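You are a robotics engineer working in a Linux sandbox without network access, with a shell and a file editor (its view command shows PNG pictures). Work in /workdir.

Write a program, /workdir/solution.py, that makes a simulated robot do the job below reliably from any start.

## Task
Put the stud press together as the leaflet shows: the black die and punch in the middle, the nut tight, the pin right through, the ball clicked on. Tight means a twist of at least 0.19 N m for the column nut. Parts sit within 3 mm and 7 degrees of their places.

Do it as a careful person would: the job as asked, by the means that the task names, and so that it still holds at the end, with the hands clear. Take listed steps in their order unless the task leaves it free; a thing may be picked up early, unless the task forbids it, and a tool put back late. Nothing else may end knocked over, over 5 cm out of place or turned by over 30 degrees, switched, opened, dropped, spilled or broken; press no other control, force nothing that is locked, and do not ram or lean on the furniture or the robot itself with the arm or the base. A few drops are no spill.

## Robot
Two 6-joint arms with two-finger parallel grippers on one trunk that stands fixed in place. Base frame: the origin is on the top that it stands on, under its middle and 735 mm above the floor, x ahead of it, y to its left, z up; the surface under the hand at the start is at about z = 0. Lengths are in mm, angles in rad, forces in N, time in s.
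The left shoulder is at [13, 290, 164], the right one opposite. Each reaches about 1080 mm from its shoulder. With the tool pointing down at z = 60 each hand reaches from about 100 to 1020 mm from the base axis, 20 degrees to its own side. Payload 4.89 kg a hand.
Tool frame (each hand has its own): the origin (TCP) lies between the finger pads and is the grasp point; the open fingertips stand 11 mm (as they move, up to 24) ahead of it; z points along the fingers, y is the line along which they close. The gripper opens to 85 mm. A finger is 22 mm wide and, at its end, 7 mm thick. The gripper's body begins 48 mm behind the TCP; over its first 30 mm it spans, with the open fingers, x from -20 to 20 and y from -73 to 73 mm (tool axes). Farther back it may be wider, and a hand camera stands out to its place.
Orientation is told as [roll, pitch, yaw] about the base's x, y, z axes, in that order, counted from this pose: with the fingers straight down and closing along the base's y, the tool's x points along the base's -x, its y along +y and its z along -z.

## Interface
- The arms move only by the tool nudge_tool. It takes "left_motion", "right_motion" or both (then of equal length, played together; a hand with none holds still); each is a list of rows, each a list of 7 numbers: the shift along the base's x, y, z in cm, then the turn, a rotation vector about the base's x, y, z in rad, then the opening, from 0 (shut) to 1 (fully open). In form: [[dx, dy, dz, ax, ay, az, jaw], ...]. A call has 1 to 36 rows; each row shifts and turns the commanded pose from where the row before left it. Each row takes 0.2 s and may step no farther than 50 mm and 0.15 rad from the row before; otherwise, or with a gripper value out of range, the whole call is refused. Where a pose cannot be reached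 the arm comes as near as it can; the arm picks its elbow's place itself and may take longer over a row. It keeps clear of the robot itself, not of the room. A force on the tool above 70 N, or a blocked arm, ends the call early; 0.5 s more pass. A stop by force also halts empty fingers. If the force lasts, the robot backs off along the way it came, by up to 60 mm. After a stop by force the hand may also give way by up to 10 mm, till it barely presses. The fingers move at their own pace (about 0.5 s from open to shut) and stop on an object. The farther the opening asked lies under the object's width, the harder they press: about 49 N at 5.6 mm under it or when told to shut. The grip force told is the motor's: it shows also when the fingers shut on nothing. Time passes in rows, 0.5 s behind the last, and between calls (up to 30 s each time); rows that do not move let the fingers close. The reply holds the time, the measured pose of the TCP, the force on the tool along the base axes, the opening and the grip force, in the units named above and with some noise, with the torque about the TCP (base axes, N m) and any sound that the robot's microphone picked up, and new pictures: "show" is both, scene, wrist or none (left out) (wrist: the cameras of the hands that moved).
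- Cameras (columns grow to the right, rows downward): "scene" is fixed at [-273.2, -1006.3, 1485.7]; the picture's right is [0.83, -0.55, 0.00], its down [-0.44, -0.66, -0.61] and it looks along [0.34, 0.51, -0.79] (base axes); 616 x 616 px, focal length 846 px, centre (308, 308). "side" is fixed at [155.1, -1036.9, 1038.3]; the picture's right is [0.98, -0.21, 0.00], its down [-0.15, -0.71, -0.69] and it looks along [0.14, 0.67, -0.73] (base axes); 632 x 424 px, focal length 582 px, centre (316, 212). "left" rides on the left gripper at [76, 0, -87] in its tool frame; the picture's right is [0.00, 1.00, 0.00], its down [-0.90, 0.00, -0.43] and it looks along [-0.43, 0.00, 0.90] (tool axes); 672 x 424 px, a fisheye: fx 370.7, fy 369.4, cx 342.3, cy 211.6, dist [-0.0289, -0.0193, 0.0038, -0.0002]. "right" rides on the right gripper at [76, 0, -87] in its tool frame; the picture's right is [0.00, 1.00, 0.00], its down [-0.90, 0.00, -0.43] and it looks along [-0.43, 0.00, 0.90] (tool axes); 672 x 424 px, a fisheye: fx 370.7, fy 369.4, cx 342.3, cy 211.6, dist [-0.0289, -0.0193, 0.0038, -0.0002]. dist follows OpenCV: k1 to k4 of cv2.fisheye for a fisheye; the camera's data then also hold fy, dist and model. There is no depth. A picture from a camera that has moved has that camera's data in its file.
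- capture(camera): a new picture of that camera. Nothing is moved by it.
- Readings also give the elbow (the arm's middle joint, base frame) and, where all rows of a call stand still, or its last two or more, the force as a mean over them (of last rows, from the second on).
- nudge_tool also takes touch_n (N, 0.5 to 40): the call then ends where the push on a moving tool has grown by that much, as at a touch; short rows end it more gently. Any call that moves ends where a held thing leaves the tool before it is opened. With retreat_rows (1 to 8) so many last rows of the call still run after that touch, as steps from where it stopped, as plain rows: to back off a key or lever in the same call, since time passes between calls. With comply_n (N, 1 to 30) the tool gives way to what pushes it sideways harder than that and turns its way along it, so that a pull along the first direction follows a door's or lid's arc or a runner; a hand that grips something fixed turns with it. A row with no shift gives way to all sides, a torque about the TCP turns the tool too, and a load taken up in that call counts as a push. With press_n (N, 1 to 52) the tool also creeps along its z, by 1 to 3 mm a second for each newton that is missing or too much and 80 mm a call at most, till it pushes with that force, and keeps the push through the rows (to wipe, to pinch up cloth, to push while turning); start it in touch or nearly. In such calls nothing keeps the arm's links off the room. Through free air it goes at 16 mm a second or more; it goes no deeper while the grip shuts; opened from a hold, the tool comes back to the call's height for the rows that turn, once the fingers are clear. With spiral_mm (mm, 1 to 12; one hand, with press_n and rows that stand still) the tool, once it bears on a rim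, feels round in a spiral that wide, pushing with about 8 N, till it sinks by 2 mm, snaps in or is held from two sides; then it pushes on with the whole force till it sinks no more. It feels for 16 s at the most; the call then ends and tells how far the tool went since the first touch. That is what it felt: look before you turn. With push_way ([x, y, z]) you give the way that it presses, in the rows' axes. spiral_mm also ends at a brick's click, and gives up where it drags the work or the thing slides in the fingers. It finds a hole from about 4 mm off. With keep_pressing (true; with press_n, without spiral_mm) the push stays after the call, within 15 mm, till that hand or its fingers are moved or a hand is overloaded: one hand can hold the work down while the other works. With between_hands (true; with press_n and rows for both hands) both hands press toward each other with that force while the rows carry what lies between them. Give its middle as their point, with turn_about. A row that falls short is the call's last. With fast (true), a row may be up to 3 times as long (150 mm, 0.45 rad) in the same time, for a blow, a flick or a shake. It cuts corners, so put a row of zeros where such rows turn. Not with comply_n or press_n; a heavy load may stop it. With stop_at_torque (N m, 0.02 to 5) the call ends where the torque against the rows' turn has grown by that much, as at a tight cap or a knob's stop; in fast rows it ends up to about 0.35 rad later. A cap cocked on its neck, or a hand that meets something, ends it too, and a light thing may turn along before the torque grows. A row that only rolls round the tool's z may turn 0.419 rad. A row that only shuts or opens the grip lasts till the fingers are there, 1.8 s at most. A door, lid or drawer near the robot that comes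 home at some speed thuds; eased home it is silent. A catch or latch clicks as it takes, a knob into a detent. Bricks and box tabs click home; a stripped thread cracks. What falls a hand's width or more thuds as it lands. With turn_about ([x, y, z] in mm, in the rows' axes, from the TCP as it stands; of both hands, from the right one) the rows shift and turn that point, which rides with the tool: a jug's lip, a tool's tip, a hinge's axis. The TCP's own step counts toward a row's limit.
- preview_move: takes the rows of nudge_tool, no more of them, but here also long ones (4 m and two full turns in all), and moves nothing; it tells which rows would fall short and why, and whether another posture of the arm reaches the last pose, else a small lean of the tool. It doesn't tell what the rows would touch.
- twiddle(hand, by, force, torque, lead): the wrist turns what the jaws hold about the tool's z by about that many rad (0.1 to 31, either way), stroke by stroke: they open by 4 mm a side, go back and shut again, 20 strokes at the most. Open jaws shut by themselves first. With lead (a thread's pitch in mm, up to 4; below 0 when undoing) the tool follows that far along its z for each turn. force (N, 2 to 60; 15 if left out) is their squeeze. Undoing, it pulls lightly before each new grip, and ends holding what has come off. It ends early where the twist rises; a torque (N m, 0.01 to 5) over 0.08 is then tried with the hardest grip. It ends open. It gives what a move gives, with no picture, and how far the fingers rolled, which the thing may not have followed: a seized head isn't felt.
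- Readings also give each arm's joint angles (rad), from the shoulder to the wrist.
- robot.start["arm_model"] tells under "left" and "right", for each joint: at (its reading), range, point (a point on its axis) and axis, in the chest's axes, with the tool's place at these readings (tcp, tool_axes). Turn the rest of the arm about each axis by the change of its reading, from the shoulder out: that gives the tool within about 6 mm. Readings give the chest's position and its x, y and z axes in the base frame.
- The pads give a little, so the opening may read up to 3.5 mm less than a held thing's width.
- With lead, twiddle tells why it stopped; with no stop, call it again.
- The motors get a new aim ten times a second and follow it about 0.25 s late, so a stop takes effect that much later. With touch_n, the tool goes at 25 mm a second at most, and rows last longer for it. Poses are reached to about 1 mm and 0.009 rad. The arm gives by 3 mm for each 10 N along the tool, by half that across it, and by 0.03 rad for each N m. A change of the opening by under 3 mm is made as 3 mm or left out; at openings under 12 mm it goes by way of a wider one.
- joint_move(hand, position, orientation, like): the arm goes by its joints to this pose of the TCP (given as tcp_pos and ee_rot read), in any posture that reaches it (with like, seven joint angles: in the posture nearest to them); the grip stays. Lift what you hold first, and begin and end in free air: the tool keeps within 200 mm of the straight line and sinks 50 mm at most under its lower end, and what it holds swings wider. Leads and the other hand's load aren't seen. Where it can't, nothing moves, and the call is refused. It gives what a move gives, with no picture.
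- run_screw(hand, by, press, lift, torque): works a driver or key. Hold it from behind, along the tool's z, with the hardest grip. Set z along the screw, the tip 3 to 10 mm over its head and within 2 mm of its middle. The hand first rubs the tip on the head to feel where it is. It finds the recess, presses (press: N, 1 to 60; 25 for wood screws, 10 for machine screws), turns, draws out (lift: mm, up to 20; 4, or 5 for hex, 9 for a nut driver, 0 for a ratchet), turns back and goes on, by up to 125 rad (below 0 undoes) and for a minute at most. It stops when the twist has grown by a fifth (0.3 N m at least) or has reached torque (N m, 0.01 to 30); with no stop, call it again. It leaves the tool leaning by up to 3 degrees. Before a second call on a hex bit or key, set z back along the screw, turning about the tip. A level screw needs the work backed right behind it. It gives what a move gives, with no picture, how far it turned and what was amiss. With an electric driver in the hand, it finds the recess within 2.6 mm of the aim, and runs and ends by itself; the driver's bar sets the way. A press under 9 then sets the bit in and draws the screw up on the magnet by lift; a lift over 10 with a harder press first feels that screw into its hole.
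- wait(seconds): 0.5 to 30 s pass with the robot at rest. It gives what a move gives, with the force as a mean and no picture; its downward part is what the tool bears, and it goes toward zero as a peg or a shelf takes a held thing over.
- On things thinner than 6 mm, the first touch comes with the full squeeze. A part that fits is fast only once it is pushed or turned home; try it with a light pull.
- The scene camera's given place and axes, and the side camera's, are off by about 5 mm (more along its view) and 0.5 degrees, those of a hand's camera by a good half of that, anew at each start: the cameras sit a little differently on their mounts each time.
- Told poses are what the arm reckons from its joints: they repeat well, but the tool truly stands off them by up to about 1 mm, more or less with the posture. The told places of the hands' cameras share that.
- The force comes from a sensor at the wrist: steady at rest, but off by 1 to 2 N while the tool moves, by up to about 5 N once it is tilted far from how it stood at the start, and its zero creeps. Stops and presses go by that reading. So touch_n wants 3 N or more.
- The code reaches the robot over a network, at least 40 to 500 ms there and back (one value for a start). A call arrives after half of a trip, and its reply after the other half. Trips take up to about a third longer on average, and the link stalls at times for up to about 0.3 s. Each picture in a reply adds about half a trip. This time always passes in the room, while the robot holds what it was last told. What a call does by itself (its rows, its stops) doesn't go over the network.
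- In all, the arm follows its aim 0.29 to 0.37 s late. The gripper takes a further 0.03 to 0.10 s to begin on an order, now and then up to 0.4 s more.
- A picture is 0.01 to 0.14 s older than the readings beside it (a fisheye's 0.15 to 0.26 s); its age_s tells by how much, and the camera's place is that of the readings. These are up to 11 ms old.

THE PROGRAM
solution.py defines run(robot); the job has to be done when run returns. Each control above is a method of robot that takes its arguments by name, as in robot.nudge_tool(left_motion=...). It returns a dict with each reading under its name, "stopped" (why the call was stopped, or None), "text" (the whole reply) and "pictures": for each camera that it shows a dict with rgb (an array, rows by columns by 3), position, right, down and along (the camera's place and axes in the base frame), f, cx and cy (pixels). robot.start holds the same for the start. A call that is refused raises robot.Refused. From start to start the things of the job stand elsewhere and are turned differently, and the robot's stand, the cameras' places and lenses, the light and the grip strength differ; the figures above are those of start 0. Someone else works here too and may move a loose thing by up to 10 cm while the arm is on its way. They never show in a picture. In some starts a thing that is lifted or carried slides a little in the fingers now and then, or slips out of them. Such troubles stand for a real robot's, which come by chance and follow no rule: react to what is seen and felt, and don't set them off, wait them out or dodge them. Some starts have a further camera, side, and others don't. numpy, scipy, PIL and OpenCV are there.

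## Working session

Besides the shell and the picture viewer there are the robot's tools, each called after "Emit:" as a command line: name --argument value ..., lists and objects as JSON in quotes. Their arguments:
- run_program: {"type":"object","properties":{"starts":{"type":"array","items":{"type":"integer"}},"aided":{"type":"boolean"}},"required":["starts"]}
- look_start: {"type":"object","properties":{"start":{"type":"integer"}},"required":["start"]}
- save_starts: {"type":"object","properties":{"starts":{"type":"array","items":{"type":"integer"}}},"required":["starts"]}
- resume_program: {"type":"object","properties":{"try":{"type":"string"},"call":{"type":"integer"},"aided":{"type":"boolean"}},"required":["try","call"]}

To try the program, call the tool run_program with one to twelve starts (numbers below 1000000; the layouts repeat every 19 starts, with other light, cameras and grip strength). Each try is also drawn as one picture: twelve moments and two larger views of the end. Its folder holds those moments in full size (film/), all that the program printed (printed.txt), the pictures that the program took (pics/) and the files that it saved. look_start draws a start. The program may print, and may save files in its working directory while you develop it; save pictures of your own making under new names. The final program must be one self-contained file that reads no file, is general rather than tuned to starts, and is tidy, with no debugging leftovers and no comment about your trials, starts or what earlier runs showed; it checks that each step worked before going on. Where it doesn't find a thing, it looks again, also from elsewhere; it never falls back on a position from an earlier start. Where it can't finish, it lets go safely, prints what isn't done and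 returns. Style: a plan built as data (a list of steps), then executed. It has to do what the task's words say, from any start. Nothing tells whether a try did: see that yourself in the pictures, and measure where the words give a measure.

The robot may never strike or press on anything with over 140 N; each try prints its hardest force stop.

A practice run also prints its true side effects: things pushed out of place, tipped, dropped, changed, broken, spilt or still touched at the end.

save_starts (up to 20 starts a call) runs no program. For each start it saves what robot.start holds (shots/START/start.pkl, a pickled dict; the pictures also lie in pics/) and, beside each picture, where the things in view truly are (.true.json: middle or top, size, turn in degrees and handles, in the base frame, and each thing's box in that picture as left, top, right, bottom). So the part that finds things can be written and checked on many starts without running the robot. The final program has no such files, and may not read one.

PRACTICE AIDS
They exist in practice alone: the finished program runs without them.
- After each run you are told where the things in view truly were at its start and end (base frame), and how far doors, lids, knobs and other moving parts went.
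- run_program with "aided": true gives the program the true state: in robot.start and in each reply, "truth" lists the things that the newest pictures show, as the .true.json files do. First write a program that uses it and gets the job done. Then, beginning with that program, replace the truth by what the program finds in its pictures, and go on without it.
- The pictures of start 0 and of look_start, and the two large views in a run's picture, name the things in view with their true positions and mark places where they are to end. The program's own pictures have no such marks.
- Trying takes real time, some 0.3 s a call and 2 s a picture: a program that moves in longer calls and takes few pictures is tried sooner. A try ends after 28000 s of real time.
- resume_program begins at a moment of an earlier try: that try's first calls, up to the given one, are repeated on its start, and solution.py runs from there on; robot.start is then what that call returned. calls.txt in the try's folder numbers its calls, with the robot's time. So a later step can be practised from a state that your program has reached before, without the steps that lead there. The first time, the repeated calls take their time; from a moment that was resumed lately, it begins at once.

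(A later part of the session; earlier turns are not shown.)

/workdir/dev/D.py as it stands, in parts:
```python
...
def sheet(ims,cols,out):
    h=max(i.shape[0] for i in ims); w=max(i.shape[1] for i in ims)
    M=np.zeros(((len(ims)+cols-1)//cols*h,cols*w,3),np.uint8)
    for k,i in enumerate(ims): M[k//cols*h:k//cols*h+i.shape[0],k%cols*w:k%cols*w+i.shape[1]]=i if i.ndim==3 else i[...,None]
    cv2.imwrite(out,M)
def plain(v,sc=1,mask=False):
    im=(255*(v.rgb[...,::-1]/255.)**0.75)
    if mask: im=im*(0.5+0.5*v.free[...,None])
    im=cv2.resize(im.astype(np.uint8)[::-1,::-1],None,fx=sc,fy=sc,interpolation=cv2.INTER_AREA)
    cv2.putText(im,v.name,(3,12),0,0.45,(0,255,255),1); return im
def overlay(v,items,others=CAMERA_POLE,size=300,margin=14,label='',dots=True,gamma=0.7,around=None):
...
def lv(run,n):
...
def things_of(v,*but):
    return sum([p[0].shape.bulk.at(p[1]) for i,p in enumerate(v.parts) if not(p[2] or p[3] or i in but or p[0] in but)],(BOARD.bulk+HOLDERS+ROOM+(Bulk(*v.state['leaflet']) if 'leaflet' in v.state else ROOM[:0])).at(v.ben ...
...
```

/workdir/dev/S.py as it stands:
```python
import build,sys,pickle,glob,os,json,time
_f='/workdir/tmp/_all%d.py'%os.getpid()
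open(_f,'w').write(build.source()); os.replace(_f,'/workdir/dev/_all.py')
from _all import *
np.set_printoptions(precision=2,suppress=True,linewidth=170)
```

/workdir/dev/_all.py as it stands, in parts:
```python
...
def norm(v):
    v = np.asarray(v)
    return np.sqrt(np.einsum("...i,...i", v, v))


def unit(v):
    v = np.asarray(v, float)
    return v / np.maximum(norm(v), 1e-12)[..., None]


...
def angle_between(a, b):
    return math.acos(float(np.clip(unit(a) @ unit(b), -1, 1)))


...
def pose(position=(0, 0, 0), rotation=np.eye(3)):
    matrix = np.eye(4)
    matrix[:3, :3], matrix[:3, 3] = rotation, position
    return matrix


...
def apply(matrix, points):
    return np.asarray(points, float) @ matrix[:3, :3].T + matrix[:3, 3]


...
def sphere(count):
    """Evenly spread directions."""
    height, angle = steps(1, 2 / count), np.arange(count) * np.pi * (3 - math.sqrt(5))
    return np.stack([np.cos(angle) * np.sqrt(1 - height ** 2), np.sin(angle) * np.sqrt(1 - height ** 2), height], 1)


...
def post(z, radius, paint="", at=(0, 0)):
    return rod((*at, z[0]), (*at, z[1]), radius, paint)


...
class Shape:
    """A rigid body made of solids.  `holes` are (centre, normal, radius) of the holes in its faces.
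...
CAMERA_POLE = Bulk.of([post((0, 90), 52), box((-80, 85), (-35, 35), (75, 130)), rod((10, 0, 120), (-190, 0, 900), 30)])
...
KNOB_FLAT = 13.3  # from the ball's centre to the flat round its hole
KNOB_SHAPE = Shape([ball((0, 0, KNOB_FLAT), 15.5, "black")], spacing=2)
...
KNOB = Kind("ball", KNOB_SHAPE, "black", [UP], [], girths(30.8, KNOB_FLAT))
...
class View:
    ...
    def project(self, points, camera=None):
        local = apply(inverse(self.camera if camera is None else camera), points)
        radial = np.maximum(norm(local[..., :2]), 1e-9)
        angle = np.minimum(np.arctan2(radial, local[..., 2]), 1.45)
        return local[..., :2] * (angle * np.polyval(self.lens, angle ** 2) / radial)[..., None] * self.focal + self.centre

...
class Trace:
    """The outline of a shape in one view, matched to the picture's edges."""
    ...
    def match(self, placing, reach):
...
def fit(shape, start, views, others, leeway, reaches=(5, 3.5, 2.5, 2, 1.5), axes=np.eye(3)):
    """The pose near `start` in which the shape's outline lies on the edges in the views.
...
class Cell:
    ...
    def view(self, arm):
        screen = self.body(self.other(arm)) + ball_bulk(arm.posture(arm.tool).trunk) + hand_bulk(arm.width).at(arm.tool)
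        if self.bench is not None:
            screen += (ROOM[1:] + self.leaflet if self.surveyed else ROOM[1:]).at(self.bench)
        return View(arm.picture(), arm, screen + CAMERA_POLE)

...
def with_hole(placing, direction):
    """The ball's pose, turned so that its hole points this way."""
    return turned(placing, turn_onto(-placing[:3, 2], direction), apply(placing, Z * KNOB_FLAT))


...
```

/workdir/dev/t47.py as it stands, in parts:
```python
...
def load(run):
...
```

```bash
cd /workdir; grep -n "STOP\|STEP\|is_seated\|screw" runs/021_start8/log.txt | cut -c1-150 | sed -n 1,80p
```

```text
4:   67 #24 == STEP 0 brass die rss 319
13:  132 #39 is_seated brass die True ['v027'] like 0.74 off [0.3 -0.4 0.8] drift [0.2 0.2 -0.2 0.6] cpu0.2
14:  132 #39 == STEP 1 black die rss 319
26:  199 #64 is_seated black die True ['v033'] like 0.85 off [0.1 -0.1 0.0] drift [0.1 0.1 0.1 0.2] cpu0.2
27:  199 #64 == STEP 2 brass die rss 319
36:  241 #80 is_seated brass die True ['v038'] like 0.73 off [0.1 -0.4 0.1] drift [0.1 0.1 0.5 0.3] cpu0.2
37:  241 #80 == STEP 3 fence rss 319
38:  243 #81 is_seated brass die True ['v039'] like 0.89 off [0.6 0.6 -0.3] drift [1.0 0.1 0.4 -0.1] cpu0.2
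39:  243 #81 is_seated black die True ['v039'] like 0.94 off [0.5 1.0 -0.8] drift [1.0 0.1 0.4 -0.1] cpu0.2
40:  243 #81 is_seated brass die True ['v039'] like 0.87 off [-0.1 0.3 -0.6] drift [1.0 0.1 0.4 -0.1] cpu0.2
49:  288 #97 is_seated fence True ['v044'] like 0.98 off [0.1 1.1 2.7] drift [0.0 -0.1 -0.1 -0.4] cpu0.2
50:  288 #97 == STEP 4 head rss 319
51:  296 #99 is_seated brass die True ['v045'] like 0.89 off [0.8 1.0 -0.5] drift [-0.3 -2.2 0.4 -1.3] cpu0.2
52:  296 #99 is_seated black die True ['v045'] like 0.94 off [0.8 1.0 -0.7] drift [-0.3 -2.2 0.4 -1.3] cpu0.2
53:  296 #99 is_seated brass die True ['v045'] like 0.84 off [0.1 0.1 -0.0] drift [-0.2 -2.2 0.4 -1.5] cpu0.2
54:  296 #99 is_seated fence True ['v045'] like 0.81 off [0.1 0.4 1.5] drift [-0.2 -2.2 0.4 -1.5] cpu0.2
63:  346 #116 is_seated head True ['v050'] like 0.72 off [0.3 0.3 -1.3] drift [-0.0 -0.4 0.6 2.0] cpu0.2
64:  346 #116 == STEP 5 washer rss 319
73:  383 #131 is_seated washer True ['v055'] like 0.90 off [-0.4 -0.5 -0.4] drift [-0.1 -0.2 0.5 0.1] cpu0.2
74:  383 #131 == STEP 6 nut rss 319
83:  418 #146 is_seated nut True ['v060'] like 0.76 off [-0.5 0.1 0.3] drift [0.1 -0.4 0.5 1.3] cpu0.2
86:  491 #151     screw [457.6 -10.5 196.2] None -2.67 'clock: 490.7\nleft_tcp_pos: [457.6, -10.5, 196.2]\nleft_ee_rot: [-0.002, -0.003, 3.014]\nleft_
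87:  554 #152     screw [457.5 -10.3 192.8] None -2.67 'clock: 553.8\nleft_tcp_pos: [457.5, -10.3, 192.8]\nleft_ee_rot: [-0.007, -0.012, 3.019]\nleft_
88:  590 #153     screw [458.2 -10.6 191.3] the twist at the wrist rose to the torque asked for -1.49 'clock: 590.3\nleft_tcp_pos: [458.2, -10.6, 191.
89:  596 #155 is_seated nut True ['v062'] like 0.77 off [-0.1 -0.1 -0.0] drift [0.0 -0.2 0.6 0.4] cpu0.2
90:  596 #155 == STEP 7 spring rss 319
99:  633 #171 is_seated spring True ['v067'] like 0.97 off [-0.3 -0.4 -0.0] drift [0.0 0.2 0.1 0.1] cpu0.2
100:  633 #171 == STEP 8 spring rss 319
109:  666 #186 is_seated spring True ['v072'] like 0.99 off [-0.2 -0.2 -0.0] drift [0.4 0.3 0.3 1.6] cpu0.2
110:  666 #186 == STEP 9 spring rss 319
119:  696 #199 is_seated spring True ['v077'] like 0.98 off [-0.6 -0.6 -0.8] drift [0.1 -0.0 0.3 0.2] cpu0.2
120:  696 #199 == STEP 10 brass punch rss 319
128:  721 #208 is_seated spring True ['v082'] like 0.96 off [-0.6 -0.3 -0.6] drift [0.0 0.0 -0.0 0.0] cpu0.3
132:  739 #215 is_seated brass punch True ['v084'] like 0.86 off [0.3 1.4 0.3] drift [-0.1 -0.1 0.1 -0.1] cpu0.3
133:  739 #215 == STEP 11 black punch rss 319
141:  764 #224 is_seated spring True ['v089'] like 0.99 off [-0.3 0.0 -0.2] drift [-0.0 0.0 0.1 -0.3] cpu0.3
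145:  782 #231 is_seated black punch True ['v091'] like 0.86 off [1.0 0.4 0.5] drift [-0.2 -0.1 0.1 -0.2] cpu0.3
146:  782 #231 == STEP 12 brass punch rss 319
154:  805 #240 is_seated spring True ['v096'] like 0.94 off [-1.0 -0.3 -1.2] drift [-0.0 -0.0 0.1 0.1] cpu0.2
158:  822 #247 is_seated brass punch True ['v098'] like 0.72 off [1.3 -0.5 0.6] drift [-0.1 0.1 0.2 -1.8] cpu0.3
159:  822 #247 == STEP 13 lever rss 319
160:  825 #248 is_seated brass punch True ['v099'] like 0.76 off [0.7 1.1 0.1] drift [0.4 0.3 -0.0 -2.1] cpu0.2
161:  825 #248 is_seated black punch True ['v099'] like 0.92 off [1.2 0.9 -0.7] drift [0.4 0.3 -0.0 -2.1] cpu0.2
162:  825 #248 is_seated brass punch True ['v099'] like 0.81 off [0.6 0.5 1.1] drift [0.4 0.3 -0.0 -2.1] cpu0.2
171:  864 #261 is_seated lever True ['v104'] like 0.75 off [0.0 -0.1 0.6] drift [-0.0 0.3 -0.1 -0.9] cpu0.3
172:  864 #261 == STEP 14 pin rss 319
181:  900 #274 is_seated pin True ['v109'] like 0.73 off [-1.3 -1.1 0.2] drift [-0.3 0.3 -0.2 1.8] cpu0.2
182:  900 #274 == STEP 15 ball rss 319
195:  975 #296     STOP None [[1.037, 0.644, 0.0, 2.506, 4.77, 2.068, 0.103], [-0.356, -0.194, 0.0, 2.066, 1.511, 0.974, 1.044]] _m
196:  985 #298 is_seated ball True ['v116', 'v117'] like 0.74 off [0.7 1.3 0.9] drift [0.2 0.8 0.1 -18.7] cpu0.3
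197:  988 #300     STOP None [[0.862, -0.154, 0.0, 2.786, 4.15, 1.895, 0.182], [0.51, -0.077, 0.0, 1.751, 1.564, 1.204, -1.869]] _m
198:  994 #302     STOP None [[0.85, -0.173, 0.0, 2.786, 4.124, 1.883, 0.185], [0.607, -0.283, 0.0, 2.023, 2.07, 1.377, -0.511]] _m
199:  999 #303 is_seated ball True ['v118', 'v119'] like 0.84 off [0.5 0.5 1.2] drift [0.3 0.7 0.2 -17.9] cpu0.3
203: 1015 #310 is_seated fence True ['v121'] like 0.89 off [0.6 -0.3 1.1] drift [0.3 -1.3 0.0 0.2] cpu0.2
204: 1015 #310 is_seated lever True ['v121'] like 0.74 off [0.6 1.3 -0.2] drift [0.2 1.1 -0.0 -2.9] cpu0.3
205: 1015 #310 is_seated pin True ['v121'] like 0.77 off [-1.0 -0.9 0.9] drift [0.2 1.1 -0.0 -2.9] cpu0.2
206: 1015 #310 is_seated ball True ['v121'] like 0.80 off [0.3 0.3 -0.0] drift [0.6 2.0 -0.1 -8.7] cpu0.1
```

```bash
cd /workdir; sed -n 182,210p runs/021_start8/log.txt | cut -c1-230; python3 - <<'E'
import pickle,numpy as np
s=pickle.load(open('/workdir/shots/8/start.pkl','rb')); print(np.round(s['arm_model']['left']['range'],3).tolist()); print(np.round(s['arm_model']['right']['range'],3).tolist())
E
grep -h "STOP None" runs/0[12]*/log.txt | cut -c1-200
```

```text
  900 #274 == STEP 15 ball rss 319
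  907 #276 examine ball ['v110', 'v111'] [575.3 467.7 15.7] moved 1.14 tilt 0 [0.88] cpu0.5
  907 #276 examine_ball 2 [0.1 0.6 0.8] cpu0.0
  907 #276 choose_pick left lean 56 w 30.80 cost 0.38 mid [-4.0 0.0 14.9] rel 90 cpu0.1
  915 #278     like 0.95
  919 #280 reach_in corr [-0.6 -0.4 0.2] miss [0.0 0.4 0.1]  cpu0.0
  924 #282 pick_up width 31.70 F [0.6 -0.5 3.3] cpu0.2
  924 #283 measure_hold v113 d [-0.2 0.4 -0.2] rot 0.00 sup 0.94 cpu0.1
  942 #288 inspect_ball True [99.0 12.0 1.0] cpu0.8
  950 #289 measure_hold v115 d [-0.7 0.6 -2.8] rot -0.00 sup 0.88 cpu0.1
  950 #289 line_up drift [0.5 1.2 -0.3 2.1] short 1.30 lean 89 yaw -0.40 cpu0.3
  956 #293     touch off [0.3 -0.1 11.0] F [1.5 1.2 4.1] w 31.40 stopped in row 5 (left hand): the force on the tool changed  
  973 #294     spiral off [-1.0 2.5 -3.1] F [1.2 0.6 6.6] w 30.40 stopped in row 3 (left hand): it sank and bears again, or is 
  975 #296     STOP None [[1.037, 0.644, 0.0, 2.506, 4.77, 2.068, 0.103], [-0.356, -0.194, 0.0, 2.066, 1.511, 0.974, 1.044]] _m
  985 #298 is_seated ball True ['v116', 'v117'] like 0.74 off [0.7 1.3 0.9] drift [0.2 0.8 0.1 -18.7] cpu0.3
  988 #300     STOP None [[0.862, -0.154, 0.0, 2.786, 4.15, 1.895, 0.182], [0.51, -0.077, 0.0, 1.751, 1.564, 1.204, -1.869]] _m
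  994 #302     STOP None [[0.85, -0.173, 0.0, 2.786, 4.124, 1.883, 0.185], [0.607, -0.283, 0.0, 2.023, 2.07, 1.377, -0.511]] _m
  999 #303 is_seated ball True ['v118', 'v119'] like 0.84 off [0.5 0.5 1.2] drift [0.3 0.7 0.2 -17.9] cpu0.3
 1007 #307     touch off [11.3 -4.4 44.0] F [-0.3 0.1 1.4] w 0.00 stopped in row 5 (right hand): the force on the tool changed 
 1007 #308     heard snap
 1011 #308     press off [10.4 -3.9 41.6] F [-8.2 -1.5 40.3] w 0.00  snap
 1015 #310 is_seated fence True ['v121'] like 0.89 off [0.6 -0.3 1.1] drift [0.3 -1.3 0.0 0.2] cpu0.2
 1015 #310 is_seated lever True ['v121'] like 0.74 off [0.6 1.3 -0.2] drift [0.2 1.1 -0.0 -2.9] cpu0.3
 1015 #310 is_seated pin True ['v121'] like 0.77 off [-1.0 -0.9 0.9] drift [0.2 1.1 -0.0 -2.9] cpu0.2
 1015 #310 is_seated ball True ['v121'] like 0.80 off [0.3 0.3 -0.0] drift [0.6 2.0 -0.1 -8.7] cpu0.1
 1023 #312 END
[[-2.967, 2.967], [-1.658, 1.955], [0.0, 0.0], [0.035, 2.862], [-1.152, 4.765], [-2.967, 2.967], [-3.054, 3.054]]
[[-2.967, 2.967], [-1.658, 1.955], [0.0, 0.0], [0.035, 2.862], [-1.152, 4.765], [-2.967, 2.967], [-3.054, 3.054]]
 1459 #210     STOP None 2]
 2271 #238     STOP None 2]
  948 #268     STOP None [[-0.15, -0.218, 0.0, 1.744, 1.524, 1.573, -0.003], [0.412, 0.005, 0.0, 2.782, 3.562, 1.267, -0.243]] _m
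  975 #296     STOP None [[1.037, 0.644, 0.0, 2.506, 4.77, 2.068, 0.103], [-0.356, -0.194, 0.0, 2.066, 1.511, 0.974, 1.044]] _m
  988 #300     STOP None [[0.862, -0.154, 0.0, 2.786, 4.15, 1.895, 0.182], [0.51, -0.077, 0.0, 1.751, 1.564, 1.204, -1.869]] _m
  994 #302     STOP None [[0.85, -0.173, 0.0, 2.786, 4.124, 1.883, 0.185], [0.607, -0.283, 0.0, 2.023, 2.07, 1.377, -0.511]] _m
```

```bash
cd /workdir/dev && cat > t54.py <<'E'
from D import *
ims=[]
for it in sys.argv[1:]:
  run,a,b=it.split(':')
  for n in range(int(a),int(b)+1):
    v=lv(run,n); st=v.state
    t=[t for t in v.truth or [] if 'ball' in t['name']]
    arm=[x for x in st['arms'] if x[5]]
    if arm: T=arm[0][6]@st['parts'][arm[0][5]][2][0]
    else: T=pose(np.array(t[0]['centre'])-Z*KNOB_FLAT) if t else None
    if T is None: continue
    ims.append(overlay(v,[(KNOB_SHAPE,T)],CAMERA_POLE,size=160,margin=10,dots=False,gamma=.5,label=f"{n} {v.name[5:14]} {t and round(t[0]['tilt'])},{t and round(t[0]['yaw'])}"))
sheet(ims,10,'../tmp/o.png')
E
python3 t54.py 021_start6:109:160
```

```text
(no output)
```

View /workdir/tmp/o.png

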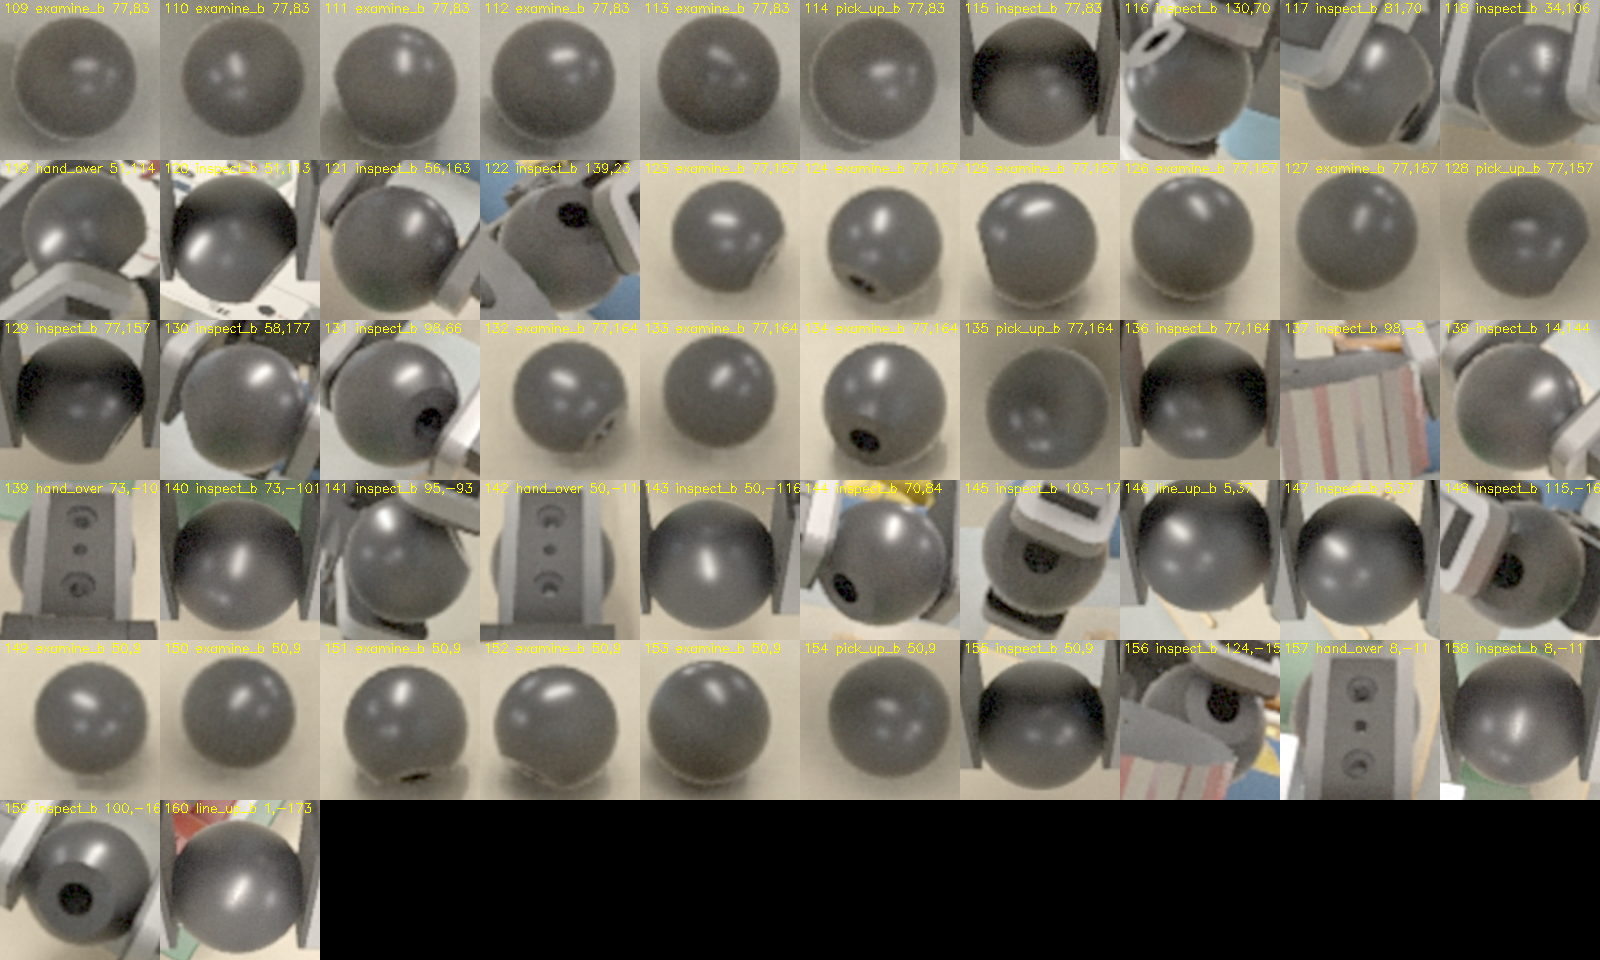

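```bash
cd /workdir/dev && cat > t55.py <<'E'
from D import *
ways=sphere(3000)
def flat_gain(view,placing,others):
    placing=fit(KNOB_SHAPE,placing,[view],others,(1.5,1.5,1.5,0,0,0),(7,5,3,2,1.5))
    centre=apply(placing,Z*KNOB_FLAT); scale=view.focal[0]/norm(view.eye-centre)
    tr=Trace(view,KNOB_SHAPE,placing,others)
    if len(tr.points)<8: return 0*ways[:,0],placing
    tr.match(placing,3.5*scale)
    out=unit(apply(placing,tr.points)-centre)
    px=view.project(apply(placing,tr.points))
    sign=np.sign(((px-view.project(centre))*tr.normals).sum(1))
    dents=-sign*tr.offsets/scale
    cut=15.5*(1-np.cos(np.maximum(0.54-np.arccos((ways@out.T).clip(-1,1)),0)))
    return (np.exp(-((dents-cut)/0.6)**2)-np.exp(-(dents/0.6)**2))@tr.weights,placing
if __name__=='__main__':
  ims=[]
  for run in sorted(os.path.basename(d) for d in glob.glob('../runs/01[6-9]*')+glob.glob('../runs/02*') if glob.glob(d+'/v*ball*.pkl')):
    out=[]; total=0; T0=None
    for f in sorted(glob.glob(f'../runs/{run}/v*_ball.pkl')):
        n=int(os.path.basename(f)[1:4]); v=lv(run,n)
        t=[t for t in v.truth or [] if 'ball' in t['name']]
        tag=os.path.basename(f)[5:-9]
        if 'pick' in tag and T0 is not None:
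            k=total.argmax(); out.append(f"=> {total[k]:.1f} tilt {math.degrees(angle_between(-ways[k],Z)):.0f} ({T0}) {ways[k]}|"); total=0; T0=None
        if not t or not ('examine' in tag or 'inspect' in tag): continue
        c=np.array(t[0]['centre']); oth=things_of(v,KNOB)
        if 'inspect' in tag:
            arm=[x for x in v.state['arms'] if x[5]][0]; c=apply(arm[6]@v.state['parts'][arm[5]][2][0],Z*KNOB_FLAT)
        m,seen=flat_gain(v,pose(c-Z*KNOB_FLAT),oth); k=m.argmax()
        tilt=math.degrees(angle_between(-ways[k],Z))
        if 'examine' in tag: total=total+m; T0=round(t[0]['tilt'])
        if m[k]>1.2:
            T=with_hole(seen,ways[k]); disc=Shape([post((-0.1,0),8)],spacing=3)
            ims.append(overlay(v,[(disc,T)],CAMERA_POLE,size=130,margin=6,dots=True,gamma=.6,label=f"{run[1:3]}/{run[9:]} {n} {m[k]:.1f}",around=[(KNOB_SHAPE,T)]))
    print(run,' '.join(out))
  sheet(ims,12,'../tmp/o.png')
E
python3 t55.py; python3 - <<'E'
import sys; sys.path.insert(0,'/workdir/dev')
from D import *
sheet([plain(lv('021_start6',n),1,True) for n in (137,156,139,142)],2,'../tmp/o2.png')
E
```

```text
016_start0 => 0.8 tilt 74 (0) [ 0.06 -0.96 -0.28]|
017_start1 => 0.6 tilt 42 (0) [ 0.57 -0.35 -0.74]|
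017_start14 => 2.4 tilt 141 (141) [0.07 0.62 0.78]|
017_start5 => 0.8 tilt 106 (141) [-0.68  0.68  0.28]|
017_start8 => 3.5 tilt 140 (141) [0.16 0.62 0.77]|
017_start9 => 2.3 tilt 68 (77) [ 0.92 -0.04 -0.38]|
020_start10 => 1.4 tilt 57 (77) [ 0.83  0.15 -0.54]| => 3.6 tilt 42 (50) [-0.3  -0.6  -0.74]|
020_start12 => 0.8 tilt 53 (0) [ 0.68  0.43 -0.6 ]|
020_start15 => 1.1 tilt 36 (0) [ 0.34  0.48 -0.81]|
020_start17 => 1.5 tilt 31 (19) [-0.03 -0.51 -0.86]|
020_start18 => 11.5 tilt 49 (50) [ 0.09 -0.75 -0.65]|
020_start2 => 0.9 tilt 32 (0) [ 0.05  0.53 -0.85]|
020_start3 => 0.8 tilt 25 (0) [-0.2   0.37 -0.91]|
020_start4 => 4.1 tilt 68 (77) [ 0.53 -0.76 -0.38]| => 2.5 tilt 77 (77) [-0.92 -0.32 -0.23]|
020_start7 => 1.4 tilt 77 (0) [ 0.14  0.96 -0.22]|
021_start0 => 1.5 tilt 43 (0) [-0.04  0.68 -0.74]|
021_start11 => 0.8 tilt 141 (0) [-0.54  0.33  0.77]|
021_start13 => 1.9 tilt 56 (0) [ 0.83  0.04 -0.56]|
021_start16 => 1.8 tilt 106 (0) [ 0.55 -0.79  0.28]|
021_start22 => 1.6 tilt 31 (0) [ 0.51  0.11 -0.85]|
021_start23 => 4.5 tilt 69 (77) [ 0.47 -0.81 -0.36]| => 4.6 tilt 58 (50) [ 0.49 -0.69 -0.54]|
021_start29 => 4.0 tilt 143 (77) [ 0.11 -0.59  0.8 ]|
021_start6 => 3.4 tilt 89 (77) [ 0.89  0.45 -0.01]| => 7.3 tilt 79 (77) [-0.26 -0.95 -0.19]| => 1.5 tilt 61 (77) [ 0.63 -0.61 -0.48]| => 2.9 tilt 45 (50) [ 0.34 -0.62 -0.71]|
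021_start8 => 3.5 tilt 140 (141) [0.16 0.62 0.77]|
```

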